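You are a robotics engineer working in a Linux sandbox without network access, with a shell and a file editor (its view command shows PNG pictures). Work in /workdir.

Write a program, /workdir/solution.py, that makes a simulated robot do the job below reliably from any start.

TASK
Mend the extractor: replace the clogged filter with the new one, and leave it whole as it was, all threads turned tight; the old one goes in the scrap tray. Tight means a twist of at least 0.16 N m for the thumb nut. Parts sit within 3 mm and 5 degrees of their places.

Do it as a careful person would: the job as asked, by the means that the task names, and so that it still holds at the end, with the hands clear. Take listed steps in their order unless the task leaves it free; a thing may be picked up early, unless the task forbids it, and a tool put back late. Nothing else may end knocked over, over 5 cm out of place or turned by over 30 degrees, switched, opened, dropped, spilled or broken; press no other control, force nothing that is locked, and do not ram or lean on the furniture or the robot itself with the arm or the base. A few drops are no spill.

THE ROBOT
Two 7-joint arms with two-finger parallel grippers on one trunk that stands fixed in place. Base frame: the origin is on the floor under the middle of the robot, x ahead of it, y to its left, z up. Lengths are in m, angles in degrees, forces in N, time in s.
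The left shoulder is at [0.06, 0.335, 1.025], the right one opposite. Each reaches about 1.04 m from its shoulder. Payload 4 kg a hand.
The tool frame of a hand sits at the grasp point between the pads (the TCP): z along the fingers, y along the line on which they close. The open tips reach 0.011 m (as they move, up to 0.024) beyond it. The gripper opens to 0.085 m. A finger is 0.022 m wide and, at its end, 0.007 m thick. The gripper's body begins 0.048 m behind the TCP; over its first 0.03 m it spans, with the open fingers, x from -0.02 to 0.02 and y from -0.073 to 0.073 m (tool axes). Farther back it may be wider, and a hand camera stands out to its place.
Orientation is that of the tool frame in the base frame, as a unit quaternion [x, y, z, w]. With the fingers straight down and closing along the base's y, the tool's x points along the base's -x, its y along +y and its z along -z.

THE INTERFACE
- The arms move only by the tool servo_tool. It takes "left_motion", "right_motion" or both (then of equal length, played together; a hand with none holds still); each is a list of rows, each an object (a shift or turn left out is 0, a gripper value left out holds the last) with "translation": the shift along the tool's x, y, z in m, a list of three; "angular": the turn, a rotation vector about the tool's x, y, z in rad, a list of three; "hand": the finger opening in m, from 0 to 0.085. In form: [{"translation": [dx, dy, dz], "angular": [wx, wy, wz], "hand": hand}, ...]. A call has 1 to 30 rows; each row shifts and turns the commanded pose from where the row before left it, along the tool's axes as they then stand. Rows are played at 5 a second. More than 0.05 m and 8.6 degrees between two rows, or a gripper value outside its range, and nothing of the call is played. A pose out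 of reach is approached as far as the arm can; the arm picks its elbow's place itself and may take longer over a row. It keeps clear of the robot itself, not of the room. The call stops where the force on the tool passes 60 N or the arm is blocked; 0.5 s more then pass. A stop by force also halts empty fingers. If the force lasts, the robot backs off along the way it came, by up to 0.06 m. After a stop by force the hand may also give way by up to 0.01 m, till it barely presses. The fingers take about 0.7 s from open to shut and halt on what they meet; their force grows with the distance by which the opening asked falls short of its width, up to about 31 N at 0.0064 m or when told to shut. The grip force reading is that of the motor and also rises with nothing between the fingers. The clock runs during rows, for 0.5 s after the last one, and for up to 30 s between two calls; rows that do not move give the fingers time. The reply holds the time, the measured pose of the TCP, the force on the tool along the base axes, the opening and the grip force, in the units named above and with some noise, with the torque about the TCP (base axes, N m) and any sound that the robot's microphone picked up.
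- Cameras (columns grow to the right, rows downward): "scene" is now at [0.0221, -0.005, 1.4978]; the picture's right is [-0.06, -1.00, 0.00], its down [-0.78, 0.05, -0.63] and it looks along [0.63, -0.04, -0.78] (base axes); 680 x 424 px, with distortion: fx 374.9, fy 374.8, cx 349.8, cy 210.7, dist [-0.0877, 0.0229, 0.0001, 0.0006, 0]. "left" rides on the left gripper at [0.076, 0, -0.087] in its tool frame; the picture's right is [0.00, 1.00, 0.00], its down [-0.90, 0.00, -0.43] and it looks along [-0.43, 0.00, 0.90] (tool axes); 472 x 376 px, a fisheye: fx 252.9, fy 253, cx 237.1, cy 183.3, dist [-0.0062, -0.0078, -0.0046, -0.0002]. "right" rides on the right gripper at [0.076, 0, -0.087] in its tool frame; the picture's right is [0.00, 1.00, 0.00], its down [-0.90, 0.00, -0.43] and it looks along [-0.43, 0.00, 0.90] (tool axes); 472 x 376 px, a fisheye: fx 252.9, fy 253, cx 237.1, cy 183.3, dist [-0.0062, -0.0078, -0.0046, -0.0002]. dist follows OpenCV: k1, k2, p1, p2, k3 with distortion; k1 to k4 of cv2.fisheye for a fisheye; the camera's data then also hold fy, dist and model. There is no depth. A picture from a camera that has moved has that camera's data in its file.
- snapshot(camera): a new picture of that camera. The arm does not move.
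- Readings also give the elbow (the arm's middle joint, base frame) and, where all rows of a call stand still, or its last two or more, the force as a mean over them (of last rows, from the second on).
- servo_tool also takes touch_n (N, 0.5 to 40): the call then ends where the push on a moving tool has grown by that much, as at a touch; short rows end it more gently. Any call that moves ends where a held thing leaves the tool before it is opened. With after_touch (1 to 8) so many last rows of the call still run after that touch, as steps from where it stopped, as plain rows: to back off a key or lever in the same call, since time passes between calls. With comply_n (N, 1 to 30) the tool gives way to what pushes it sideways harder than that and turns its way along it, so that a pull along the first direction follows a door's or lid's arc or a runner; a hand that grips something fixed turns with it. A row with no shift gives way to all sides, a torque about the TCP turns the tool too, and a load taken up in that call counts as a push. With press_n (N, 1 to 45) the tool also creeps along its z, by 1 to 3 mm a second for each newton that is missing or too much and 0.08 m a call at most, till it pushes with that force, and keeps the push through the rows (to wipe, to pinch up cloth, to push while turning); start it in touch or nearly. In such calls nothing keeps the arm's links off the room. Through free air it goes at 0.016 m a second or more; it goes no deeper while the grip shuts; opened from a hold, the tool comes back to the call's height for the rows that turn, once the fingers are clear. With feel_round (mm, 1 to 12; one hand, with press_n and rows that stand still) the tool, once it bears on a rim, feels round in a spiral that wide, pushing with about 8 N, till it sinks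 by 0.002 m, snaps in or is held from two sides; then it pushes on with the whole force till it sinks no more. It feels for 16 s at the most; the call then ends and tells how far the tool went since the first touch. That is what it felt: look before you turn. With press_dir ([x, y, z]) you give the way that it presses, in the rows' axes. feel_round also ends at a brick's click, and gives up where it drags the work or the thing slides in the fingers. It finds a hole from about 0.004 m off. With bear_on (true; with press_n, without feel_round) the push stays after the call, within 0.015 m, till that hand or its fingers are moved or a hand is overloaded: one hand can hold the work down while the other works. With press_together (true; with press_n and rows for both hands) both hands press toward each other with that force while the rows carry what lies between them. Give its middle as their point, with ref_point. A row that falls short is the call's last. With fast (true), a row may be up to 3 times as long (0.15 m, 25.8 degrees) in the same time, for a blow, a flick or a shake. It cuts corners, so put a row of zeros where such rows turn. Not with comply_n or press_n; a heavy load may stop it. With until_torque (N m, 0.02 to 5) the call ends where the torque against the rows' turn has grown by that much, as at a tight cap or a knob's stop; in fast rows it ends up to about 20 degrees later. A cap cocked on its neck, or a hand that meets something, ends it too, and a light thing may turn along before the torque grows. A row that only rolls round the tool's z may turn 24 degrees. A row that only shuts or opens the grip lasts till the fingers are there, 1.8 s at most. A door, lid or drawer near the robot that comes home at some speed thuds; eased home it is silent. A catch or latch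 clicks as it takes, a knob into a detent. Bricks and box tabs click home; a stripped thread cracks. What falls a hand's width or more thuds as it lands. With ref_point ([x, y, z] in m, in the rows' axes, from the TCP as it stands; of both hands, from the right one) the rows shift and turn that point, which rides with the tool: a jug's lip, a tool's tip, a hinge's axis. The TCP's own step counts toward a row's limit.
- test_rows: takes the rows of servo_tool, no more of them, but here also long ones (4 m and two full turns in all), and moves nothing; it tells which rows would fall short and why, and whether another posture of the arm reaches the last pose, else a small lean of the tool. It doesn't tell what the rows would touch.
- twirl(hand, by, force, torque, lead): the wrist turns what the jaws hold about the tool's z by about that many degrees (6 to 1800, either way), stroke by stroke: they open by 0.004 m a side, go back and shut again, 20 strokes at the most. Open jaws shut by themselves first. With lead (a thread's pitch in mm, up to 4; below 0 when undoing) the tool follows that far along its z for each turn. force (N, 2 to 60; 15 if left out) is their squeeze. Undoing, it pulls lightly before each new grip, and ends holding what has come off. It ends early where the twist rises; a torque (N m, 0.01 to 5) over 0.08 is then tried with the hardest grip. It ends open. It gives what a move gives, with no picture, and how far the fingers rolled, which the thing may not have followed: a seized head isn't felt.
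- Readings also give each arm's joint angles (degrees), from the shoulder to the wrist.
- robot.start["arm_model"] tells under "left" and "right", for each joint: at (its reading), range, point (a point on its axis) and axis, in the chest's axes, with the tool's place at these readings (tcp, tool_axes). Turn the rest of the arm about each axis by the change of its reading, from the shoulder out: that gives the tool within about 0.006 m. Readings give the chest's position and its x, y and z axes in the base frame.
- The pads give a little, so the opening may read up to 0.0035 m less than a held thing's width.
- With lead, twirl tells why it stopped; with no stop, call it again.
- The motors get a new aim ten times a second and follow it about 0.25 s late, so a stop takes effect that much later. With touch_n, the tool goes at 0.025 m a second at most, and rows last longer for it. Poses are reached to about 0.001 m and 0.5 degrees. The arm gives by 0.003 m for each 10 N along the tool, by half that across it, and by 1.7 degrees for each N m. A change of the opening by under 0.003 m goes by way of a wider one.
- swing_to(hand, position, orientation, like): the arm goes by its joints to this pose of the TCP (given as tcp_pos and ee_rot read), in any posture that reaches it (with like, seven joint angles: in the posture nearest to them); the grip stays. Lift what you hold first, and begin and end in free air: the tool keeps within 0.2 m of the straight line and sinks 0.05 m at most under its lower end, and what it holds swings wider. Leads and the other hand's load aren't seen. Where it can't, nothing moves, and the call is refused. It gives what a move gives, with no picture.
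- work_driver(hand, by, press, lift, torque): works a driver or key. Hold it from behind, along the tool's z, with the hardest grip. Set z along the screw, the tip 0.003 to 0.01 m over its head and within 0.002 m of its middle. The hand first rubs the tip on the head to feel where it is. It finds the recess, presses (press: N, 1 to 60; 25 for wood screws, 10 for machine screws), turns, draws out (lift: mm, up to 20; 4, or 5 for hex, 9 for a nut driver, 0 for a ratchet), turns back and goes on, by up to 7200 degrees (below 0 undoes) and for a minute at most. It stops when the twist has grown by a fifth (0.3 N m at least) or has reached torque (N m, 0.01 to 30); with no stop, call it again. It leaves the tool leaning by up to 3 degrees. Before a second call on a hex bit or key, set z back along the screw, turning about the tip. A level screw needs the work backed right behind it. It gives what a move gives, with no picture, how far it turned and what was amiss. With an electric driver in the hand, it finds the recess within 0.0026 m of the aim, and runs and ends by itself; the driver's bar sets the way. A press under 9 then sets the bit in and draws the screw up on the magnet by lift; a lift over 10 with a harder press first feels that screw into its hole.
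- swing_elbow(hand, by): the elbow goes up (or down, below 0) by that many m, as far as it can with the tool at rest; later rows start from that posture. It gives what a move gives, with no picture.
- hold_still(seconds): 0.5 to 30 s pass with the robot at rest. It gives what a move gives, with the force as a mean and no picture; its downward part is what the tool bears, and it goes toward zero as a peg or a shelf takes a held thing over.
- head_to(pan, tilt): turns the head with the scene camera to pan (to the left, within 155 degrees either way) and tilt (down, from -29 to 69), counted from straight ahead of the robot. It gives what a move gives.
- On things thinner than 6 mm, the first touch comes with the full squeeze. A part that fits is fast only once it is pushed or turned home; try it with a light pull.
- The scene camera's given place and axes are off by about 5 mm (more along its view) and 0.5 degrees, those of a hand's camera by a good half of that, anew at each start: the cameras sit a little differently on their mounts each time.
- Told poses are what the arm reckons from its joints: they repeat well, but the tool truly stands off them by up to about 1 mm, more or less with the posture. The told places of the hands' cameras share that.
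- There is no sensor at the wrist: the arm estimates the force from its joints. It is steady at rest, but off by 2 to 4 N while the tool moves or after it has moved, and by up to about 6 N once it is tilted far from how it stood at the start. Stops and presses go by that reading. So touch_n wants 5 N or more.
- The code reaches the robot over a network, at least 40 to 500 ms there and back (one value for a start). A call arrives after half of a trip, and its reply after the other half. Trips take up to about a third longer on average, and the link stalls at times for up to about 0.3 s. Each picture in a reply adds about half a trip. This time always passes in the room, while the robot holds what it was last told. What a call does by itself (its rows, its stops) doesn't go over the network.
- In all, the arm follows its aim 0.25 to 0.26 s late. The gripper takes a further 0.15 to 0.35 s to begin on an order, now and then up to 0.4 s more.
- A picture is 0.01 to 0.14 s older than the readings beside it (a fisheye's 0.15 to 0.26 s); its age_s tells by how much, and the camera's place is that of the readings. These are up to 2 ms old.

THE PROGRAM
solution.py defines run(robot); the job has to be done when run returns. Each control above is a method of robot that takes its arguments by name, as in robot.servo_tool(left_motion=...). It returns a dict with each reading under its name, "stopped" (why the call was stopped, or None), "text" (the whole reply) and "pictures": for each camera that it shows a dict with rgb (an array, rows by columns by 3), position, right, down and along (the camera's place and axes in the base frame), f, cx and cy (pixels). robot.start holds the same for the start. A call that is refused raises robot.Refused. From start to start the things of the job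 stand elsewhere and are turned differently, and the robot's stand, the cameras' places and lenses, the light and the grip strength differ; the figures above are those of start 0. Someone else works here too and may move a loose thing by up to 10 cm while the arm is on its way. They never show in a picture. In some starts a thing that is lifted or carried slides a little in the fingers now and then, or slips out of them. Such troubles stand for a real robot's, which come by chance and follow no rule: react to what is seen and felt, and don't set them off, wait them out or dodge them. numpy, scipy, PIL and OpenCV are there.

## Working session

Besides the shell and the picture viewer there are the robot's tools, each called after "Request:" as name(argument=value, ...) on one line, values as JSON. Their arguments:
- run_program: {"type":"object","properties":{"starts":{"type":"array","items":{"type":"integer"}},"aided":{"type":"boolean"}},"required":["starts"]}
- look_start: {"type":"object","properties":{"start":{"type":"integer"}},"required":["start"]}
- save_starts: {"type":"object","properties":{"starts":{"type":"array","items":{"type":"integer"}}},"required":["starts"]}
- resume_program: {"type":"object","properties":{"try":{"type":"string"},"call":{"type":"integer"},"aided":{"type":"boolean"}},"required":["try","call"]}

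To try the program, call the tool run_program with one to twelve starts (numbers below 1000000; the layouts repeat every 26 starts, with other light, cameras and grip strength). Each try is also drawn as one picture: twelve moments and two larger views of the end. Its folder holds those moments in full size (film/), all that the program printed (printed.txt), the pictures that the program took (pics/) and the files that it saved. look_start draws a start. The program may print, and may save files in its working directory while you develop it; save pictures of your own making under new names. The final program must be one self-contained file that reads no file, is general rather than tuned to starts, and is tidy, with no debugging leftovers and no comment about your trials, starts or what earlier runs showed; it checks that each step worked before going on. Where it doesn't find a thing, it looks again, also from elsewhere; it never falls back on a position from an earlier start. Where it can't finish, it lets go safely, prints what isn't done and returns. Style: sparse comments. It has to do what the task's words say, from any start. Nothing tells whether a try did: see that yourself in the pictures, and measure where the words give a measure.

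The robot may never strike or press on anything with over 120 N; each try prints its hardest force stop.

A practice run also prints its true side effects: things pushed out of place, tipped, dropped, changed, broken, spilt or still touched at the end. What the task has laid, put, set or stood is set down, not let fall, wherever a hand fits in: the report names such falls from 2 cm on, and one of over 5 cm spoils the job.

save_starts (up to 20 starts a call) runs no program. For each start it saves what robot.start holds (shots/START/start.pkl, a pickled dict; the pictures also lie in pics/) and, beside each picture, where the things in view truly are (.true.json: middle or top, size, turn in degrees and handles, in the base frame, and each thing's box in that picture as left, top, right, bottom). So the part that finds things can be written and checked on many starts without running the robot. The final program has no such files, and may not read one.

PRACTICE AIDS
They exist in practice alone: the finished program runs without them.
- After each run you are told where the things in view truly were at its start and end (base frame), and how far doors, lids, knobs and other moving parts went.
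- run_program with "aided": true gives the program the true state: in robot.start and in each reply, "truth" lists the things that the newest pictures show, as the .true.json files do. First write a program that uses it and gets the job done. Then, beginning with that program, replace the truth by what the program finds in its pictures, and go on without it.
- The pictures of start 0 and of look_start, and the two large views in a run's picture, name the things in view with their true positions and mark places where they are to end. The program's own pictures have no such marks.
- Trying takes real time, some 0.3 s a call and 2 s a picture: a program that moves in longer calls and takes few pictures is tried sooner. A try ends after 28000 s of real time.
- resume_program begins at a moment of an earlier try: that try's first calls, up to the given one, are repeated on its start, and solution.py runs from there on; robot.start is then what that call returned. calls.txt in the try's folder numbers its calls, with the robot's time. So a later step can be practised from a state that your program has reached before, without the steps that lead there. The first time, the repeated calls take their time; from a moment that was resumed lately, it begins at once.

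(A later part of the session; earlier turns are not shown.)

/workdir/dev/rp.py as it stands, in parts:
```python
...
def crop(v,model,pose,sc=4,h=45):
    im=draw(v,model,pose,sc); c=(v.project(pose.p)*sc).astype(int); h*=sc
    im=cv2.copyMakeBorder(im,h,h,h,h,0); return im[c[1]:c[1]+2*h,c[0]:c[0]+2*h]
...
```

View /workdir/runs/040_start340/film.png

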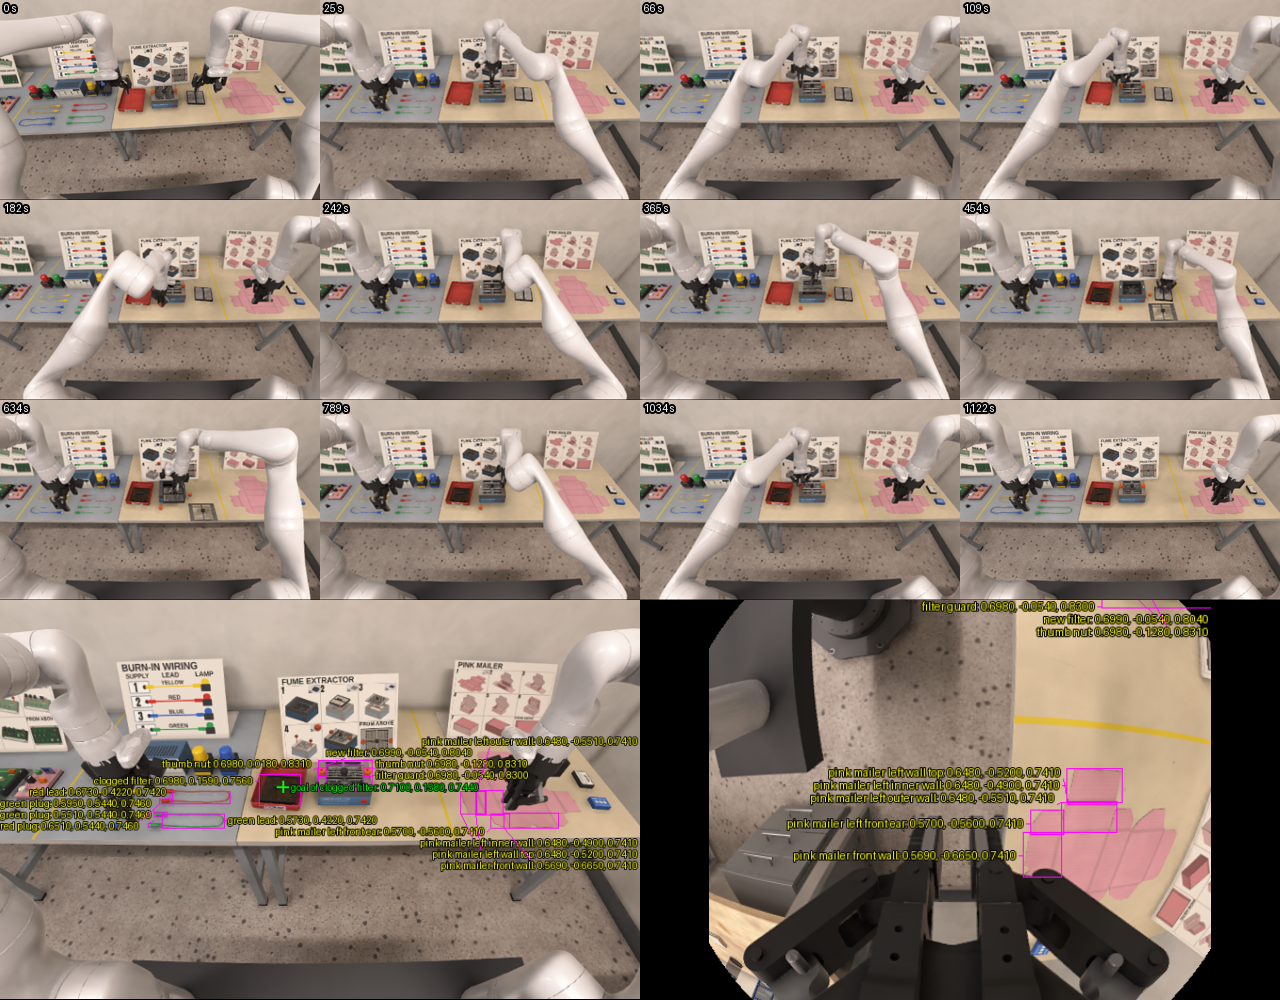

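```bash
cd /workdir && python - <<'E'
from PIL import Image, ImageDraw
import glob
ims=[]
for d in sorted(glob.glob('runs/040_start*')):
    fs=sorted(glob.glob(d+'/film/*'))
    im=Image.open(fs[-1]).convert('RGB').crop((170,110,490,270)).resize((640,320),Image.LANCZOS)
    ImageDraw.Draw(im).text((4,4),d[-3:],fill=(255,0,0))
    ims.append(im)
w,h=ims[0].size
M=Image.new('RGB',(w*3,h*4))
for i,im in enumerate(ims): M.paste(im,((i%3)*w,(i//3)*h))
M.save('dev/m.png')
E
sed -n 1429,1625p solution.py
```

```text
    # -------- the nuts

    def stud(self, nut):
        return self.housing.pose @ (nut.seat + GUARD_THICKNESS * UP)

    def nearest_arm(self, point):
        return min(self.arms, key=lambda arm: flat(point - arm.shoulder))

    def find_nut(self, nut):
        """Find a loose nut. One that fell or strayed is set upright near its stud."""
        def arm_for(point):
            return own if own.reaches(point, 0.02) and point[1] * own.sign > -0.2 else self.nearest_arm(point)

        own = self.nearest_arm(self.stud(nut))
        for _ in range(6):
            self.locate(arm_for(nut.pose.p), nut)
            if flat(nut.pose.p - self.stud(nut)) < 0.006 and nut.pose.tilt < 25:
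                nut.on_stud, nut.fell = True, False
                return
            if self.on_bench(nut) and own.reaches(nut.pose.p, 0.02) and not nut.fell:
                return
            nut.fell, arm = True, arm_for(nut.pose.p)
            self.pick(arm, nut)
            self.put_aside(arm)
        raise Setback('the thumb nut does not come to stand upright')

    def spot_on_stud(self, arm, nut):
        if not self.spot(arm, nut) or flat(nut.pose.p - self.stud(nut)) > 0.007:
            nut.on_stud, nut.fell = False, True
            raise Setback('the thumb nut is not seen on its stud')

    def round_nut(self, arm, nut, yaw, look):
        """Set the open fingers round a nut on its stud, upright and at this yaw."""
        if arm.gap < NUT_OPEN - 0.004:
            arm.grip(NUT_OPEN)
        if abs(arm.yaw - yaw) > 10:
            arm.play(roll(arm.yaw - yaw) + [STILL])
        if look:
            self.spot_on_stud(arm, nut)
        arm.settle(arm.leaned_in(Pose(nut.pose.p + nut.depth * UP, down(yaw))), 0.0008)

    def reach_nut(self, arm, nut):
        self.locate(arm, self.guard)
        yaw = arm.work_yaw if nut.pose.p[1] * arm.sign > self.guard.pose.p[1] * arm.sign else 3 * arm.work_yaw
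        for _ in range(3):
            before = nut.pose.p
            above = arm.leaned_in(Pose(before + 0.006 * UP, down(yaw)))
            if arm.overreach(above) > 0.008:
                raise Setback('the thumb nut is out of reach')
            self.travel(arm, above, NUT_OPEN)
            self.spot_on_stud(arm, nut)
            if flat(nut.pose.p - before) < 0.004:
                break
        arm.settle(arm.leaned_in(Pose(nut.pose.p + 0.004 * UP, down(yaw))), 0.0015)
        if arm.feel_down(nut.pose.p[2] + nut.depth, 7) > 0.004:
            raise Setback('the fingers do not get down beside the thumb nut')

    def follow_thread(self, nut, degrees):
        low = (self.guard.pose @ nut.seat)[2]
        nut.risen = np.clip(nut.pose.p[2] - low - PITCH * degrees / 360, 0, THREAD)
        nut.pose = Pose([*nut.pose.p[:2], low + nut.risen])

    def unscrew(self, arm, nut):
        self.reach_nut(arm, nut)
        yaw, needed = arm.middle_yaw - STROKE / 2, int(360 * THREAD / PITCH / STROKE)
        for stroke in range(needed + 6):
            self.round_nut(arm, nut, yaw, stroke % 3 == 0)
            arm.play([SHUT] + roll(-STROKE, -PITCH * STROKE / 360) + [{'hand': NUT_OPEN}] + roll(STROKE))
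            self.follow_thread(nut, -STROKE)
            if stroke >= needed:
                self.round_nut(arm, nut, arm.work_yaw, True)
                arm.grip(0.0)
                nut.on_stud = False
                if abs(arm.gap - nut.width) < 0.002 and self.take_up(arm, nut):
                    return
                nut.on_stud = True
        raise Setback('the thumb nut does not come off')

    def tighten(self, arm, nut):
        self.reach_nut(arm, nut)
        yaw = arm.middle_yaw + STROKE / 2
        for stroke in range(13):
            self.round_nut(arm, nut, yaw, stroke % 3 == 0)
            sink = PITCH * STROKE / 360 + 0.001 * (stroke == 0)
            firm = arm.play([SHUT] + roll(STROKE, sink), until_torque=TIGHT)
            self.follow_thread(nut, yaw - arm.yaw)
            if firm or stroke > 7:
                self.round_nut(arm, nut, arm.middle_yaw + 60, True)
                torque = TIGHT if stroke < 10 else 0.2
                # The twist is only estimated, so a tight nut is pinched up further, or till the fingers slip.
                tight = arm.twirl(360, torque) and (arm.twirl(60, PINCHED) or arm.twirl(360, torque))
                arm.grip(NUT_OPEN)
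                if tight:
                    return
                self.follow_thread(nut, 360)
        raise Setback('the thumb nut does not come tight')

    def nut_rise(self, arm, nut):
        """How far a nut stands above its seat, by touch."""
        top = self.guard.pose @ nut.seat
        above = Pose([*nut.pose.p[:2], top[2] + THREAD + 0.006], down(arm.yaw))
        arm.go(arm.leaned_in(above), step=0.01)
        arm.grip(0.0)
        arm.feel_down(top[2] - 0.004, 5)
        rise = arm.tip.p[2] - top[2]
        self.rise(arm)
        return rise

    # -------- the steps; each tells whether its aim is seen to be reached

    def take_nut_off(self, nut):
        arm = self.nearest_arm(self.stud(nut))
        if self.guard_spot is None:
            self.guard_spot = next(self.free_spots(self.right, self.guard), None)
        if not nut.on_stud:
            self.find_nut(nut)
        if not nut.on_stud:
            return True
        self.unscrew(arm, nut)
        self.put_aside(arm)
        return False

    def take_guard_off(self):
        arm = self.right
        self.locate(arm, self.guard)
        if self.on_bench(self.guard) and self.guard.pose.tilt < 3:
            self.guard_spot = None
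            return True
        self.pick(arm, self.guard)
        self.put_aside(arm)
        return False

    def tray_floor(self, arm):
        floor = self.tray.pose.level(self.table + self.tray.height - TRAY_DEPTH + self.old.height)
        return floor.moved(0.012 * floor.R[:, 0] * np.sign(floor.R[:, 0] @ (arm.shoulder - floor.p)))

    def scrap_old_filter(self):
        arm, turns = self.left, range(0, 360, 90)
        self.old.pose = self.old.pose or self.filter_seat()
        self.locate(arm, self.tray)
        self.locate(arm, self.old)
        corners = self.tray.pose.inv() @ self.old.pose @ self.old.outline()
        if (np.abs(corners[:, :2]) < self.tray.half).all() and corners[:, 2].max() < -0.006 and not self.old.fell:
            return True
        self.pick(arm, self.old)
        self.hover(arm, self.tray_floor(arm), turns)
        if not self.spot(arm, self.tray, arm.view):
            self.locate(arm, self.tray)
        if not self.set_down(arm, self.tray_floor(arm), turns):
            raise Setback('the clogged filter does not get down into the tray')
        return False

    def fit_new_filter(self):
        arm = self.right
        self.locate(arm, self.new)
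        if self.new.is_at(self.filter_seat(), 0.001) and not self.new.fell:
            return True
        from_bench = self.on_bench(self.new)
        self.pick(arm, self.new, self.filter_seat())
        if from_bench and arm.width < Filter.TAB / 2:
            self.fit_onto(arm, self.housing, -FILTER_SINK * UP, FILTER_SINK + self.new.height + 0.02)
        else:
            self.put_aside(arm)
            self.locate(arm, self.housing)
        return False

    def fit_guard(self):
        arm = self.right
        self.locate(arm, self.guard)
        if self.guard_seated() and not self.guard.fell:
            return True
        self.pick(arm, self.guard, self.housing.pose.moved(GUARD_THICKNESS * UP))
        self.fit_onto(arm, self.housing, GUARD_THICKNESS * UP, 0.023)
        return False

    def fit_nut(self, nut):
        arm = self.nearest_arm(self.stud(nut))
        if not self.guard_seated() and not self.fit_guard():
            return False
        if not nut.on_stud:
            self.find_nut(nut)
        if not nut.on_stud:
            self.pick(arm, nut)
            outward = self.stud(nut) - self.housing.pose.p
            yaw = arm.heading(down(np.degrees(np.arctan2(outward[1], outward[0]))))
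            self.fit_onto(arm, self.guard, nut.seat + THREAD * UP, 0.011, yaw)
            nut.on_stud, nut.risen = True, THREAD
        self.tighten(arm, nut)
        if self.nut_rise(arm, nut) < 0.002:
            return True
        self.unscrew(arm, nut)
        raise Setback('the thumb nut came tight before it was down')

    # -------- the whole

    def recover(self):
        """Empty the hands without letting anything fall, and lift them."""
```

View /workdir/dev/m.png

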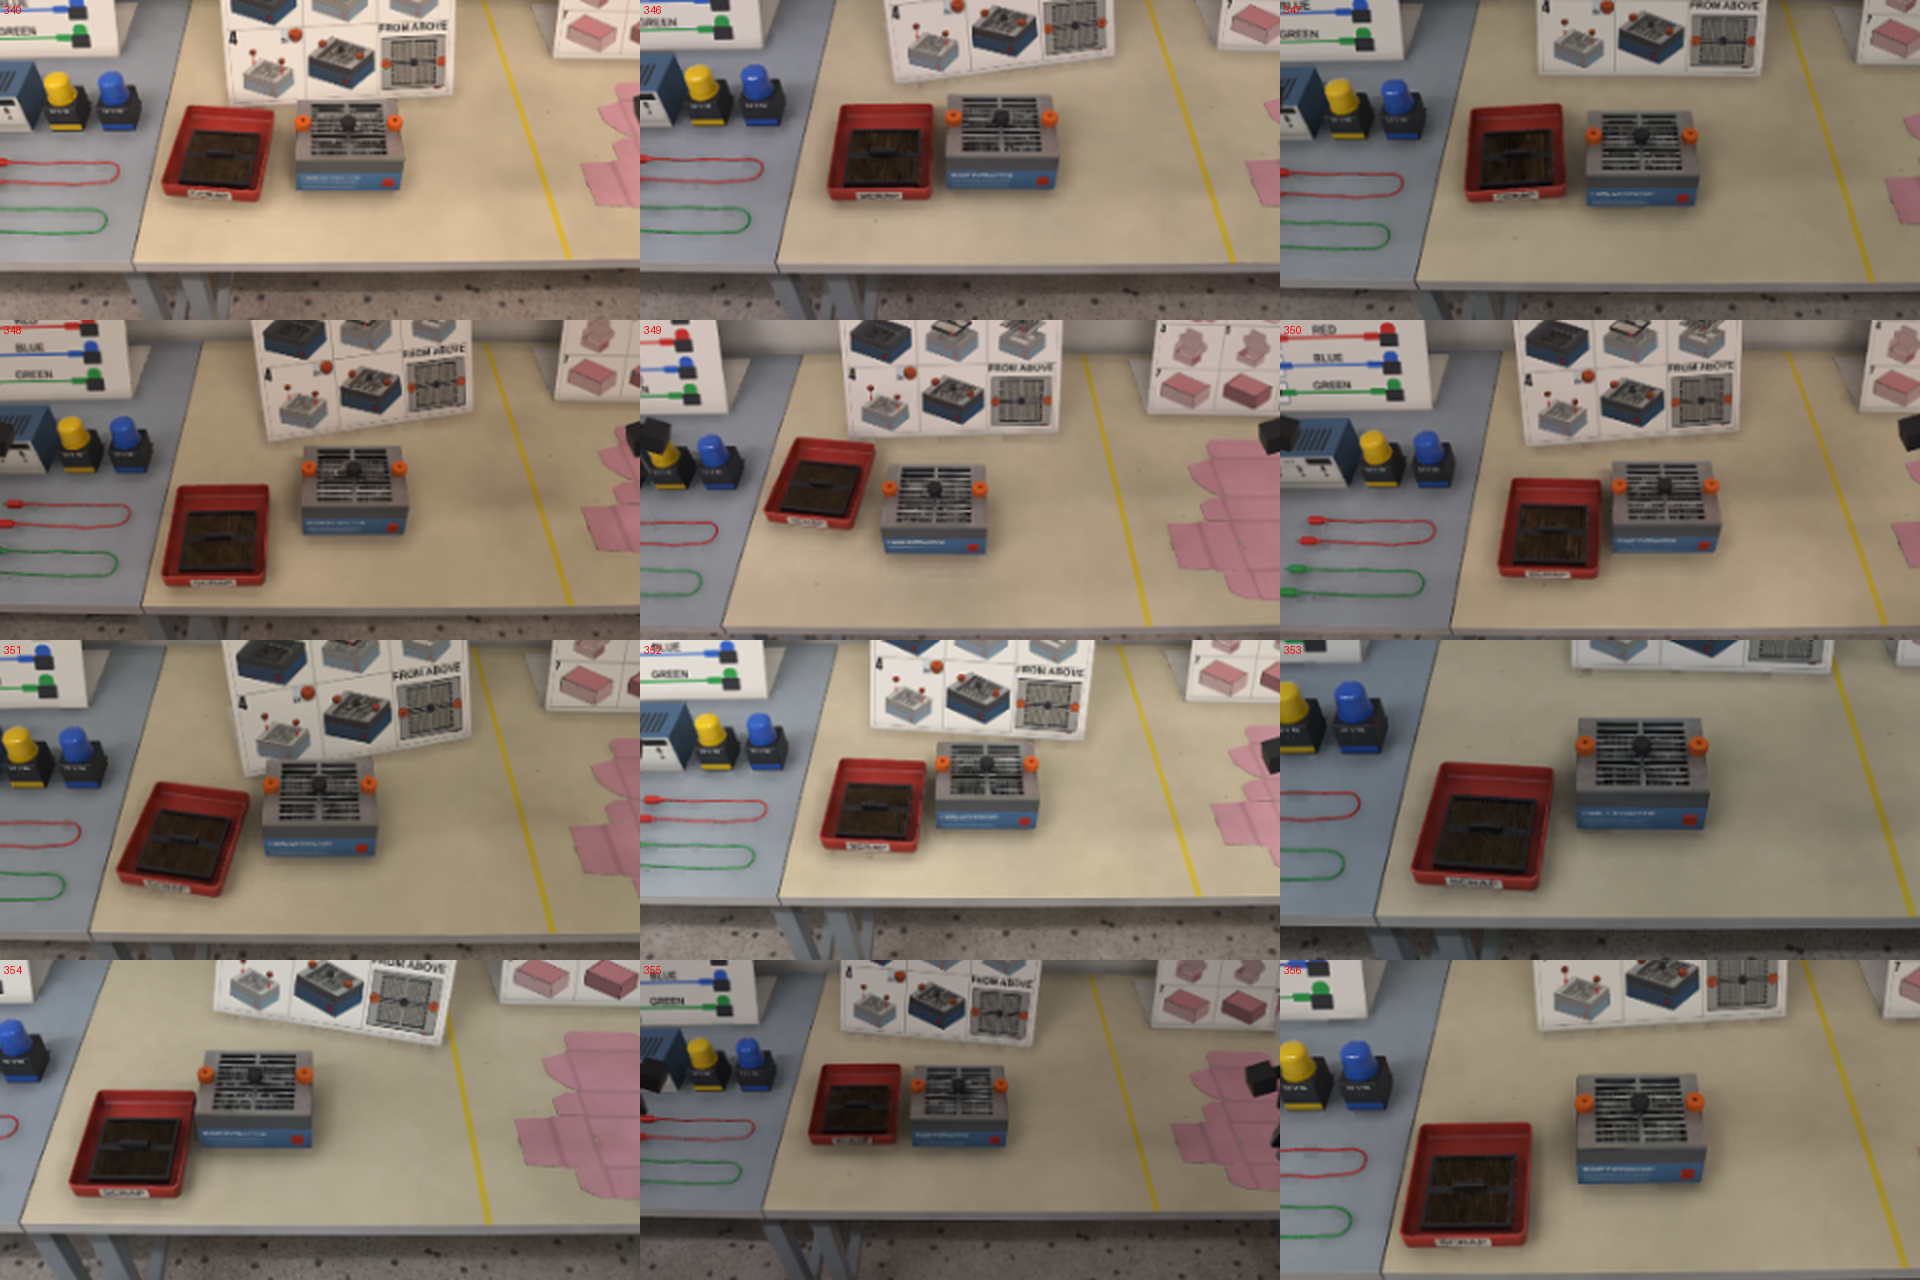

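```bash
cd /workdir && grep -n "TIGHT\b\|PINCHED" solution.py | head; grep -n "def twirl" -A16 solution.py; for d in runs/040_start*; do echo "== $d"; grep -n "twirl" $d/calls.txt | cut -c1-260; done; cmp solution.py dev/final_040.py && cmp solution.py runs/040_start356/solution.py && echo same
```

```text
819:TIGHT = 0.25
820:PINCHED = 0.4
1513:            firm = arm.play([SHUT] + roll(STROKE, sink), until_torque=TIGHT)
1517:                torque = TIGHT if stroke < 10 else 0.2
1519:                tight = arm.twirl(360, torque) and (arm.twirl(60, PINCHED) or arm.twirl(360, torque))
651:    def twirl(self, by, torque):
652-        """Turn a nut further on; tells whether the twist rose to the torque."""
653-        stopped = self.note(self.robot.twirl(hand=self.side, by=by, force=30, torque=torque, lead=1000 * PITCH))
654-        return 'torque' in (stopped or '')
655-
656-    def look(self):
657-        self.play([STILL])
658-        self.view = view = View(self.robot.snapshot(camera=self.side)['pictures'][self.side])
659-        view.camera.p = self.tip.p + view.camera.R @ self.camera_axes.T @ self.camera_place
660-        return view
661-
662-
663-# ---------------------------------------------------------------- the parts
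664-
665-class Part:
666-    """half: half length and width; height: of its top face over what it stands on; crown: what
667-    stands above that face; width and depth: of the grip; grips: its turns, each with a cost."""
== runs/040_start340
414:414 872.5 s twirl
415:415 885.7 s twirl
502:502 1091.2 s twirl
503:503 1103.5 s twirl
== runs/040_start346
320:320 728.2 s twirl
321:321 740.5 s twirl
398:398 944.6 s twirl
399:399 957.5 s twirl
== runs/040_start347
323:323 696.5 s twirl
324:324 714.2 s twirl
325:325 726.6 s twirl
404:404 913.4 s twirl
405:405 925.6 s twirl
== runs/040_start348
350:350 751.5 s twirl
351:351 759.5 s twirl
352:352 772.3 s twirl
427:427 956.3 s twirl
428:428 968.5 s twirl
== runs/040_start349
330:330 685.2 s twirl
331:331 701.6 s twirl
332:332 713.3 s twirl
412:412 886.4 s twirl
413:413 902.6 s twirl
414:414 914.7 s twirl
== runs/040_start350
323:323 836.0 s twirl
324:324 844.4 s twirl
325:325 856.6 s twirl
407:407 1097.4 s twirl
408:408 1110.2 s twirl
== runs/040_start351
326:326 757.8 s twirl
327:327 773.3 s twirl
328:328 785.1 s twirl
416:416 994.9 s twirl
417:417 1007.3 s twirl
== runs/040_start352
317:317 830.1 s twirl
318:318 842.8 s twirl
381:381 1013.2 s twirl
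400:400 1089.9 s twirl
401:401 1102.8 s twirl
== runs/040_start353
311:311 691.2 s twirl
319:319 715.1 s twirl
320:320 727.4 s twirl
413:413 943.3 s twirl
414:414 955.8 s twirl
== runs/040_start354
324:324 741.2 s twirl
325:325 753.6 s twirl
409:409 940.7 s twirl
410:410 953.2 s twirl
== runs/040_start355
321:321 714.2 s twirl
322:322 726.8 s twirl
406:406 932.2 s twirl
407:407 944.4 s twirl
== runs/040_start356
324:324 721.4 s twirl
325:325 733.7 s twirl
412:412 936.5 s twirl
413:413 949.7 s twirl
same
```

```bash
cd /workdir && sed -n 1,26p solution.py; grep -n "open(\|pickle\|truth\|DBG\|import " solution.py; python -m pyflakes solution.py 2>&1 | head; head -30 runs/040_start356/calls.txt | cut -c1-220; ls runs | sed 's/_start.*//' | sort | uniq -c | tail -12
```

```text
"""Replace the clogged filter of the fume extractor and put it together again."""
from collections import namedtuple
from contextlib import suppress
from copy import copy

import cv2
import numpy as np
from scipy.spatial.transform import Rotation

UP = np.array([0.0, 0.0, 1.0])

# The extractor's measures (m).
HOUSING_HEIGHT = 0.078
GUARD_THICKNESS = 0.004
NUT_HEIGHT = 0.018
NUT_RADIUS = 0.0122
DISC = 0.0123
COLLAR = 0.008
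STUD = 0.073
THREAD = 0.006
PITCH = 0.001
FILTER_SINK = 0.014
RECESS_DEPTH = 0.026
TRAY_DEPTH = 0.026


2:from collections import namedtuple
3:from contextlib import suppress
4:from copy import copy
6:import cv2
7:import numpy as np
8:from scipy.spatial.transform import Rotation
python3.13: No module named pyflakes
1 3.2 s servo_tool
2 6.5 s servo_tool
3 7.8 s head_to
4 8.0 s snapshot
5 17.3 s servo_tool
6 18.2 s servo_tool
7 18.4 s snapshot
8 26.6 s servo_tool
9 27.4 s servo_tool
10 27.6 s snapshot
11 32.3 s servo_tool
12 34.1 s servo_tool
13 35.4 s servo_tool
14 36.7 s servo_tool
15 37.9 s servo_tool
16 40.2 s servo_tool
17 41.5 s servo_tool
18 42.8 s servo_tool
19 45.8 s servo_tool
20 51.3 s servo_tool
21 52.2 s servo_tool
22 52.4 s snapshot
23 60.6 s servo_tool
24 61.5 s servo_tool
25 61.7 s snapshot
26 65.9 s servo_tool
27 66.8 s servo_tool
28 66.9 s snapshot
29 70.9 s servo_tool
30 73.0 s servo_tool
     12 027
      2 029
     12 030
      1 031
      1 032
      1 033
      6 034
      4 035
     12 036
     12 038
      8 039
     12 040
```

Request:
run_program(starts=[357,358,359,360,361,362,363,364,365,367,368,369])

```text
start 357: the program ran to its end; ended at 1021 s after 416 calls; force stops 0; side effects: none; picture: runs/041_start357/film.png
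truly, at the start (base frame, m): new filter middle [0.552, -0.275, 0.752], turned 64.0 degrees; filter guard middle [0.598, -0.005, 0.83], turned -90.0 degrees; thumb nut middle [0.598, 0.068, 0.831], turned -90.0 degrees; thumb nut middle [0.598, -0.078, 0.831], turned -90.0 degrees; clogged filter middle [0.598, -0.005, 0.804], turned -90.0 degrees; scrap top [0.614, 0.221, 0.744], turned -90.0 degrees; scrap tray middle [0.614, 0.221, 0.755], turned -90.0 degrees; fume extractor middle [0.598, -0.005, 0.787], turned -90.0 degrees; pink mailer left inner wall middle [0.548, -0.44, 0.741], turned to -0.0 degrees (shut 90.0, open 0.0); pink mailer left wall top middle [0.548, -0.47, 0.741], turned to -0.0 degrees (shut 90.0, open 0.0); green lead middle [0.473, 0.472, 0.742]; red lead middle [0.573, 0.472, 0.742]; pink mailer left outer wall middle [0.548, -0.501, 0.741], turned to -0.0 degrees (shut 90.0, open 0.0); leaflet middle [0.895, -0.121, 0.873], turned -75.0 degrees; pink mailer left front ear middle [0.47, -0.509, 0.741], turned to -0.0 degrees (shut 90.0, open 0.0); pink mailer left back ear middle [0.626, -0.509, 0.741], turned to 0.0 degrees (shut 90.0, open 0.0)
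truly, at the end (base frame, m): new filter middle [0.599, -0.004, 0.804], turned 90.0 degrees; filter guard middle [0.598, -0.004, 0.83], turned -90.0 degrees; thumb nut middle [0.598, 0.068, 0.831], turned -52.0 degrees; thumb nut middle [0.598, -0.078, 0.831], turned -53.0 degrees; clogged filter middle [0.602, 0.222, 0.756], turned -90.0 degrees; scrap top [0.614, 0.221, 0.744], turned -90.0 degrees; green lead middle [0.473, 0.472, 0.742]; pink mailer left front ear middle [0.47, -0.509, 0.741], turned to -0.0 degrees (shut 90.0, open 0.0); pink mailer left inner wall middle [0.548, -0.44, 0.741], turned to -0.0 degrees (shut 90.0, open 0.0); pink mailer left wall top middle [0.548, -0.47, 0.741], turned to -0.0 degrees (shut 90.0, open 0.0); pink mailer left outer wall middle [0.548, -0.501, 0.741], turned to -0.0 degrees (shut 90.0, open 0.0); red lead middle [0.573, 0.472, 0.742]; green plug middle [0.451, 0.594, 0.746], turned -86.0 degrees; green plug middle [0.495, 0.594, 0.746], turned -98.0 degrees; pink mailer front wall middle [0.469, -0.615, 0.741], turned to 0.0 degrees (shut 90.0, open 0.0); red plug middle [0.551, 0.594, 0.746], turned -82.0 degrees
truly, parts that move: pink mailer left inner wall turns from 90 (shut) to 0 (open) degrees: -0 at the start, -0 to -0 on the way, -0 at the end; pink mailer left wall top turns from 90 (shut) to 0 (open) degrees: -0 at the start, -0 to -0 on the way, -0 at the end; pink mailer left outer wall turns from 90 (shut) to 0 (open) degrees: -0 at the start, -0 to -0 on the way, -0 at the end; pink mailer left front ear turns from 90 (shut) to 0 (open) degrees: -0 at the start, -0 to -0 on the way, -0 at the end; pink mailer left back ear turns from 90 (shut) to 0 (open) degrees: 0 at the start, 0 to 0 on the way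, 0 at the end; pink mailer front wall turns from 90 (shut) to 0 (open) degrees: 0 at the start, 0 to 0 on the way, 0 at the end; pink mailer back wall turns from 90 (shut) to 0 (open) degrees: -0 at the start, -0 to -0 on the way, -0 at the end; pink mailer left lid wing turns from 90 (shut) to 0 (open) degrees: 0 at the start, 0 to 0 on the way, 0 at the end
Done: find the parts.
Done: calibrate the right camera.
Done: calibrate the left camera.
Done: take off the left thumb nut.
Done: take off the right thumb nut.
Done: take off the guard.
Done: put the clogged filter in the scrap tray.
Done: fit the new filter.
Done: fit the guard.
Done: fit and tighten the right thumb nut.
Done: fit and tighten the left thumb nut.
Done: see that the clogged filter is still in the scrap tray.
Done: clear the left hand.
Done: clear the right hand.

start 358: the program ran to its end; ended at 1061 s after 418 calls; force stops 0; side effects: none; picture: runs/041_start358/film.png
truly, at the start (base frame, m): new filter middle [0.593, -0.23, 0.752], turned -35.0 degrees; filter guard middle [0.648, -0.005, 0.83], turned -90.0 degrees; thumb nut middle [0.648, 0.068, 0.831], turned -90.0 degrees; thumb nut middle [0.648, -0.078, 0.831], turned -90.0 degrees; clogged filter middle [0.648, -0.005, 0.804], turned -90.0 degrees; scrap top [0.601, 0.204, 0.744], turned -79.0 degrees; scrap tray middle [0.601, 0.204, 0.755], turned -79.0 degrees; fume extractor middle [0.648, -0.005, 0.787], turned -90.0 degrees; green lead middle [0.523, 0.472, 0.742]; red lead middle [0.623, 0.472, 0.742]
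truly, at the end (base frame, m): new filter middle [0.649, -0.004, 0.804], turned -90.0 degrees; filter guard middle [0.649, -0.004, 0.83], turned -91.0 degrees; thumb nut middle [0.648, 0.068, 0.831], turned -56.0 degrees; thumb nut middle [0.648, -0.078, 0.831], turned -56.0 degrees; clogged filter middle [0.59, 0.201, 0.756], turned -79.0 degrees; scrap top [0.601, 0.204, 0.744], turned -79.0 degrees; green lead middle [0.523, 0.472, 0.742]; pink mailer left front ear middle [0.52, -0.51, 0.741], turned to -0.0 degrees (shut 90.0, open 0.0); pink mailer left inner wall middle [0.598, -0.44, 0.741], turned to -0.0 degrees (shut 90.0, open 0.0); pink mailer left wall top middle [0.598, -0.47, 0.741], turned to -0.0 degrees (shut 90.0, open 0.0); green plug middle [0.501, 0.594, 0.746], turned -86.0 degrees; pink mailer left outer wall middle [0.598, -0.501, 0.741], turned to -0.0 degrees (shut 90.0, open 0.0); red lead middle [0.623, 0.472, 0.742]; green plug middle [0.545, 0.594, 0.746], turned -98.0 degrees; pink mailer front wall middle [0.519, -0.615, 0.741], turned to 0.0 degrees (shut 90.0, open 0.0); red plug middle [0.601, 0.594, 0.746], turned -82.0 degrees
truly, parts that move: pink mailer left front ear turns from 90 (shut) to 0 (open) degrees: -0 at the start, -0 to -0 on the way, -0 at the end; pink mailer left inner wall turns from 90 (shut) to 0 (open) degrees: -0 at the start, -0 to -0 on the way, -0 at the end; pink mailer left wall top turns from 90 (shut) to 0 (open) degrees: -0 at the start, -0 to -0 on the way, -0 at the end; pink mailer left outer wall turns from 90 (shut) to 0 (open) degrees: -0 at the start, -0 to -0 on the way, -0 at the end; pink mailer front wall turns from 90 (shut) to 0 (open) degrees: 0 at the start, 0 to 0 on the way,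 0 at the end; pink mailer left back ear turns from 90 (shut) to 0 (open) degrees: 0 at the start, 0 to 0 on the way, 0 at the end; pink mailer left lid wing turns from 90 (shut) to 0 (open) degrees: 0 at the start, 0 to 0 on the way, 0 at the end
Done: find the parts.
Done: calibrate the left camera.
Done: calibrate the right camera.
Done: take off the left thumb nut.
Done: take off the right thumb nut.
Done: take off the guard.
Done: put the clogged filter in the scrap tray.
Done: fit the new filter.
Done: fit the guard.
Done: fit and tighten the right thumb nut.
Done: fit and tighten the left thumb nut.
Done: see that the clogged filter is still in the scrap tray.
Done: clear the left hand.
Done: clear the right hand.

start 359: the program ran to its end; ended at 991 s after 438 calls; force stops 0; side effects: none; picture: runs/041_start359/film.png
truly, at the start (base frame, m): new filter middle [0.557, -0.276, 0.752], turned -35.0 degrees; filter guard middle [0.598, -0.055, 0.83], turned -90.0 degrees; thumb nut middle [0.598, 0.018, 0.831], turned -90.0 degrees; thumb nut middle [0.598, -0.128, 0.831], turned -90.0 degrees; clogged filter middle [0.598, -0.055, 0.804], turned -90.0 degrees; scrap top [0.589, 0.173, 0.744], turned -88.0 degrees; scrap tray middle [0.589, 0.173, 0.755], turned -88.0 degrees; fume extractor middle [0.598, -0.055, 0.787], turned -90.0 degrees; pink mailer left inner wall middle [0.548, -0.49, 0.741], turned to -0.0 degrees (shut 90.0, open 0.0); pink mailer left wall top middle [0.548, -0.52, 0.741], turned to -0.0 degrees (shut 90.0, open 0.0); pink mailer left front ear middle [0.47, -0.559, 0.741], turned to -0.0 degrees (shut 90.0, open 0.0); pink mailer left outer wall middle [0.548, -0.551, 0.741], turned to -0.0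 degrees (shut 90.0, open 0.0); green lead middle [0.473, 0.422, 0.742]
truly, at the end (base frame, m): new filter middle [0.599, -0.054, 0.804], turned -89.0 degrees; filter guard middle [0.598, -0.054, 0.83], turned -89.0 degrees; thumb nut middle [0.597, 0.018, 0.831], turned -50.0 degrees; thumb nut middle [0.599, -0.128, 0.831], turned -53.0 degrees; clogged filter middle [0.578, 0.173, 0.756], turned -89.0 degrees; scrap top [0.59, 0.173, 0.744], turned -88.0 degrees; green lead middle [0.473, 0.422, 0.742]; green plug middle [0.451, 0.544, 0.746], turned -86.0 degrees; red lead middle [0.573, 0.422, 0.742]; green plug middle [0.495, 0.544, 0.746], turned -98.0 degrees; pink mailer left inner wall middle [0.548, -0.49, 0.741], turned to -0.0 degrees (shut 90.0, open 0.0); pink mailer left front ear middle [0.47, -0.559, 0.741], turned to -0.0 degrees (shut 90.0, open 0.0); pink mailer left wall top middle [0.548, -0.52, 0.741], turned to -0.0 degrees (shut 90.0, open 0.0); red plug middle [0.551, 0.544, 0.746], turned -82.0 degrees; pink mailer left outer wall middle [0.548, -0.551, 0.741], turned to -0.0 degrees (shut 90.0, open 0.0); red plug middle [0.595, 0.544, 0.746], turned -96.0 degrees
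truly, parts that move: pink mailer left inner wall turns from 90 (shut) to 0 (open) degrees: -0 at the start, -0 to -0 on the way, -0 at the end; pink mailer left wall top turns from 90 (shut) to 0 (open) degrees: -0 at the start, -0 to -0 on the way, -0 at the end; pink mailer left front ear turns from 90 (shut) to 0 (open) degrees: -0 at the start, -0 to -0 on the way, -0 at the end; pink mailer left outer wall turns from 90 (shut) to 0 (open) degrees: -0 at the start, -0 to -0 on the way, -0 at the end; pink mailer left back ear turns from 90 (shut) to 0 (open) degrees: 0 at the start, 0 to 0 on the way, 0 at the end; pink mailer front wall turns from 90 (shut) to 0 (open) degrees: 0 at the start, 0 to 0 on the way, 0 at the end; pink mailer left lid wing turns from 90 (shut) to 0 (open) degrees: 0 at the start, 0 to 0 on the way, 0 at the end
Done: find the parts.
Done: calibrate the right camera.
Done: calibrate the left camera.
Done: take off the left thumb nut.
Done: take off the right thumb nut.
Done: take off the guard.
Done: put the clogged filter in the scrap tray.
Done: fit the new filter.
Done: fit the guard.
Done: fit and tighten the right thumb nut.
Done: fit and tighten the left thumb nut.
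Done: see that the clogged filter is still in the scrap tray.
Done: clear the left hand.
Done: clear the right hand.

start 360: the program ran to its end; ended at 987 s after 411 calls; force stops 0; side effects: none; picture: runs/041_start360/film.png
truly, at the start (base frame, m): new filter middle [0.759, -0.212, 0.752], turned 140.0 degrees; filter guard middle [0.698, 0.045, 0.83], turned -90.0 degrees; thumb nut middle [0.698, 0.118, 0.831], turned -90.0 degrees; thumb nut middle [0.698, -0.028, 0.831], turned -90.0 degrees; clogged filter middle [0.698, 0.045, 0.804], turned -90.0 degrees; scrap top [0.72, 0.242, 0.744], turned -101.0 degrees; scrap tray middle [0.72, 0.242, 0.755], turned -101.0 degrees; fume extractor middle [0.698, 0.045, 0.787], turned -90.0 degrees; green lead middle [0.573, 0.522, 0.742]
truly, at the end (base frame, m): new filter middle [0.698, 0.046, 0.804], turned -90.0 degrees; filter guard middle [0.697, 0.046, 0.83], turned -90.0 degrees; thumb nut middle [0.698, 0.118, 0.831], turned -55.0 degrees; thumb nut middle [0.698, -0.028, 0.831], turned -53.0 degrees; clogged filter middle [0.709, 0.245, 0.756], turned -101.0 degrees; scrap top [0.72, 0.242, 0.744], turned -101.0 degrees; pink mailer left front ear middle [0.57, -0.46, 0.741], turned to -0.0 degrees (shut 90.0, open 0.0); green lead middle [0.573, 0.522, 0.742]; pink mailer front wall middle [0.569, -0.565, 0.741], turned to 0.0 degrees (shut 90.0, open 0.0); pink mailer left inner wall middle [0.648, -0.39, 0.741], turned to -0.0 degrees (shut 90.0, open 0.0); pink mailer left wall top middle [0.648, -0.42, 0.741], turned to -0.0 degrees (shut 90.0, open 0.0); pink mailer left outer wall middle [0.648, -0.451, 0.741], turned to -0.0 degrees (shut 90.0, open 0.0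); green plug middle [0.551, 0.644, 0.746], turned -86.0 degrees; pink mailer middle [0.648, -0.565, 0.741], turned -90.0 degrees; red lead middle [0.673, 0.522, 0.742]; pink mailer right front ear middle [0.57, -0.671, 0.741], turned to -0.0 degrees (shut 90.0, open 0.0)
truly, parts that move: pink mailer left front ear turns from 90 (shut) to 0 (open) degrees: -0 at the start, -0 to -0 on the way, -0 at the end; pink mailer front wall turns from 90 (shut) to 0 (open) degrees: 0 at the start, 0 to 0 on the way, 0 at the end; pink mailer left inner wall turns from 90 (shut) to 0 (open) degrees: -0 at the start, -0 to -0 on the way, -0 at the end; pink mailer left wall top turns from 90 (shut) to 0 (open) degrees: -0 at the start, -0 to -0 on the way, -0 at the end; pink mailer left outer wall turns from 90 (shut) to 0 (open) degrees: -0 at the start, -0 to -0 on the way, -0 at the end; pink mailer right front ear turns from 90 (shut) to 0 (open) degrees: -0 at the start, -0 to -0 on the way, -0 at the end; pink mailer left back ear turns from 90 (shut) to 0 (open) degrees: 0 at the start, 0 to 0 on the way, 0 at the end; pink mailer left lid wing turns from 90 (shut) to 0 (open) degrees: 0 at the start, 0 to 0 on the way, 0 at the end
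Done: find the parts.
Done: calibrate the left camera.
Done: calibrate the right camera.
Done: take off the left thumb nut.
Done: take off the right thumb nut.
Done: take off the guard.
Done: put the clogged filter in the scrap tray.
Done: fit the new filter.
Done: fit the guard.
Done: fit and tighten the right thumb nut.
Done: fit and tighten the left thumb nut.
Done: see that the clogged filter is still in the scrap tray.
Done: clear the left hand.
Done: clear the right hand.

start 361: the program ran to its end; ended at 1037 s after 450 calls; force stops 0; side effects: none; picture: runs/041_start361/film.png
truly, at the start (base frame, m): new filter middle [0.715, -0.133, 0.752], turned 107.0 degrees; filter guard middle [0.698, 0.095, 0.83], turned -90.0 degrees; thumb nut middle [0.698, 0.168, 0.831], turned -90.0 degrees; thumb nut middle [0.698, 0.022, 0.831], turned -90.0 degrees; clogged filter middle [0.698, 0.095, 0.804], turned -90.0 degrees; scrap top [0.641, 0.321, 0.744], turned -93.0 degrees; scrap tray middle [0.641, 0.321, 0.755], turned -93.0 degrees; fume extractor middle [0.698, 0.095, 0.787], turned -90.0 degrees; green lead middle [0.573, 0.572, 0.742]; pink mailer left inner wall middle [0.648, -0.34, 0.741], turned to -0.0 degrees (shut 90.0, open 0.0); pink mailer left front ear middle [0.57, -0.41, 0.741], turned to -0.0 degrees (shut 90.0, open 0.0)
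truly, at the end (base frame, m): new filter middle [0.698, 0.094, 0.804], turned 90.0 degrees; filter guard middle [0.698, 0.094, 0.83], turned -91.0 degrees; thumb nut middle [0.698, 0.168, 0.831], turned -52.0 degrees; thumb nut middle [0.697, 0.022, 0.831], turned 125.0 degrees; clogged filter middle [0.629, 0.321, 0.756], turned -93.0 degrees; scrap top [0.641, 0.321, 0.744], turned -93.0 degrees; pink mailer left front ear middle [0.57, -0.41, 0.741], turned to -0.0 degrees (shut 90.0, open 0.0); pink mailer front wall middle [0.569, -0.515, 0.741], turned to 0.0 degrees (shut 90.0, open 0.0); green lead middle [0.573, 0.572, 0.742]; scrap tray middle [0.641, 0.321, 0.755], turned -93.0 degrees; pink mailer left outer wall middle [0.648, -0.401, 0.741], turned to -0.0 degrees (shut 90.0, open 0.0); pink mailer left wall top middle [0.648, -0.37, 0.741], turned to -0.0 degrees (shut 90.0, open 0.0); pink mailer left inner wall middle [0.648, -0.34, 0.741], turned to -0.0 degrees (shut 90.0, open 0.0); pink mailer middle [0.648, -0.515, 0.741], turned -90.0 degrees; pink mailer right front ear middle [0.57, -0.621, 0.741], turned to -0.0 degrees (shut 90.0, open 0.0); red lead middle [0.673, 0.572, 0.742]
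truly, parts that move: pink mailer left inner wall turns from 90 (shut) to 0 (open) degrees: -0 at the start, -0 to -0 on the way, -0 at the end; pink mailer left front ear turns from 90 (shut) to 0 (open) degrees: -0 at the start, -0 to -0 on the way, -0 at the end; pink mailer front wall turns from 90 (shut) to 0 (open) degrees: 0 at the start, 0 to 0 on the way, 0 at the end; pink mailer left outer wall turns from 90 (shut) to 0 (open) degrees: -0 at the start, -0 to -0 on the way, -0 at the end; pink mailer left wall top turns from 90 (shut) to 0 (open) degrees: -0 at the start, -0 to -0 on the way, -0 at the end; pink mailer right front ear turns from 90 (shut) to 0 (open) degrees: -0 at the start, -0 to -0 on the way, -0 at the end; pink mailer left back ear turns from 90 (shut) to 0 (open) degrees: 0 at the start, 0 to 0 on the way, 0 at the end; pink mailer left lid wing turns from 90 (shut) to 0 (open) degrees: 0 at the start, 0 to 0 on the way, 0 at the end
Done: find the parts.
Done: calibrate the left camera.
Done: calibrate the right camera.
Done: take off the left thumb nut.
Done: take off the right thumb nut.
Done: take off the guard.
Done: put the clogged filter in the scrap tray.
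Trying to fit the new filter: the new filter slipped out of the fingers
Done: fit the new filter.
Done: fit the guard.
Done: fit and tighten the right thumb nut.
Done: fit and tighten the left thumb nut.
Done: see that the clogged filter is still in the scrap tray.
Done: clear the left hand.
Done: clear the right hand.

start 362: the program ran to its end; ended at 1001 s after 420 calls; force stops 0; side effects: none; picture: runs/041_start362/film.png
truly, at the start (base frame, m): new filter middle [0.664, -0.253, 0.752], turned 35.0 degrees; filter guard middle [0.648, -0.005, 0.83], turned -90.0 degrees; thumb nut middle [0.648, 0.068, 0.831], turned -90.0 degrees; thumb nut middle [0.648, -0.078, 0.831], turned -90.0 degrees; clogged filter middle [0.648, -0.005, 0.804], turned -90.0 degrees; scrap top [0.603, 0.192, 0.744], turned -97.0 degrees; scrap tray middle [0.603, 0.192, 0.755], turned -97.0 degrees; fume extractor middle [0.648, -0.005, 0.787], turned -90.0 degrees; pink mailer left inner wall middle [0.598, -0.44, 0.741], turned to -0.0 degrees (shut 90.0, open 0.0); green lead middle [0.523, 0.472, 0.742]; pink mailer left wall top middle [0.598, -0.47, 0.741], turned to -0.0 degrees (shut 90.0, open 0.0); red lead middle [0.623, 0.472, 0.742]; pink mailer left front ear middle [0.52, -0.51, 0.741], turned to -0.0 degrees (shut 90.0, open 0.0); pink mailer left outer wall middle [0.598, -0.501, 0.741], turned to -0.0 degrees (shut 90.0, open 0.0)
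truly, at the end (base frame, m): new filter middle [0.649, -0.005, 0.804], turned 90.0 degrees; filter guard middle [0.648, -0.004, 0.83], turned -90.0 degrees; thumb nut middle [0.648, 0.068, 0.831], turned -53.0 degrees; thumb nut middle [0.648, -0.078, 0.831], turned -55.0 degrees; clogged filter middle [0.591, 0.193, 0.756], turned -97.0 degrees; scrap top [0.603, 0.192, 0.744], turned -97.0 degrees; green lead middle [0.523, 0.472, 0.742]; pink mailer left front ear middle [0.52, -0.51, 0.741], turned to -0.0 degrees (shut 90.0, open 0.0); pink mailer left inner wall middle [0.598, -0.44, 0.741], turned to -0.0 degrees (shut 90.0, open 0.0); pink mailer left wall top middle [0.598, -0.47, 0.741], turned to -0.0 degrees (shut 90.0, open 0.0); pink mailer left outer wall middle [0.598, -0.501, 0.741], turned to -0.0 degrees (shut 90.0, open 0.0); green plug middle [0.501, 0.594, 0.746], turned -86.0 degrees; red lead middle [0.623, 0.472, 0.742]; green plug middle [0.545, 0.594, 0.746], turned -98.0 degrees; pink mailer front wall middle [0.519, -0.615, 0.741], turned to 0.0 degrees (shut 90.0, open 0.0); red plug middle [0.601, 0.594, 0.746], turned -82.0 degrees
truly, parts that move: pink mailer left inner wall turns from 90 (shut) to 0 (open) degrees: -0 at the start, -0 to -0 on the way, -0 at the end; pink mailer left wall top turns from 90 (shut) to 0 (open) degrees: -0 at the start, -0 to -0 on the way, -0 at the end; pink mailer left front ear turns from 90 (shut) to 0 (open) degrees: -0 at the start, -0 to -0 on the way, -0 at the end; pink mailer left outer wall turns from 90 (shut) to 0 (open) degrees: -0 at the start, -0 to -0 on the way, -0 at the end; pink mailer front wall turns from 90 (shut) to 0 (open) degrees: 0 at the start, 0 to 0 on the way,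 0 at the end; pink mailer left back ear turns from 90 (shut) to 0 (open) degrees: 0 at the start, 0 to 0 on the way, 0 at the end; pink mailer left lid wing turns from 90 (shut) to 0 (open) degrees: 0 at the start, 0 to 0 on the way, 0 at the end
Done: find the parts.
Done: calibrate the right camera.
Done: calibrate the left camera.
Done: take off the left thumb nut.
Done: take off the right thumb nut.
Done: take off the guard.
Done: put the clogged filter in the scrap tray.
Done: fit the new filter.
Done: fit the guard.
Done: fit and tighten the right thumb nut.
Done: fit and tighten the left thumb nut.
Done: see that the clogged filter is still in the scrap tray.
Done: clear the left hand.
Done: clear the right hand.

start 363: the program ran to its end; ended at 1122 s after 439 calls; force stops 0; side effects: none; picture: runs/041_start363/film.png
truly, at the start (base frame, m): new filter middle [0.736, -0.309, 0.752], turned 88.0 degrees; filter guard middle [0.698, -0.105, 0.83], turned -90.0 degrees; thumb nut middle [0.698, -0.032, 0.831], turned -90.0 degrees; thumb nut middle [0.698, -0.178, 0.831], turned -90.0 degrees; clogged filter middle [0.698, -0.105, 0.804], turned -90.0 degrees; scrap top [0.673, 0.096, 0.744], turned -95.0 degrees; scrap tray middle [0.673, 0.096, 0.755], turned -95.0 degrees; green lead middle [0.573, 0.372, 0.742]; red lead middle [0.673, 0.372, 0.742]; fume extractor middle [0.698, -0.105, 0.787], turned -90.0 degrees; green plug middle [0.551, 0.494, 0.746], turned -86.0 degrees; green plug middle [0.595, 0.494, 0.746], turned -98.0 degrees
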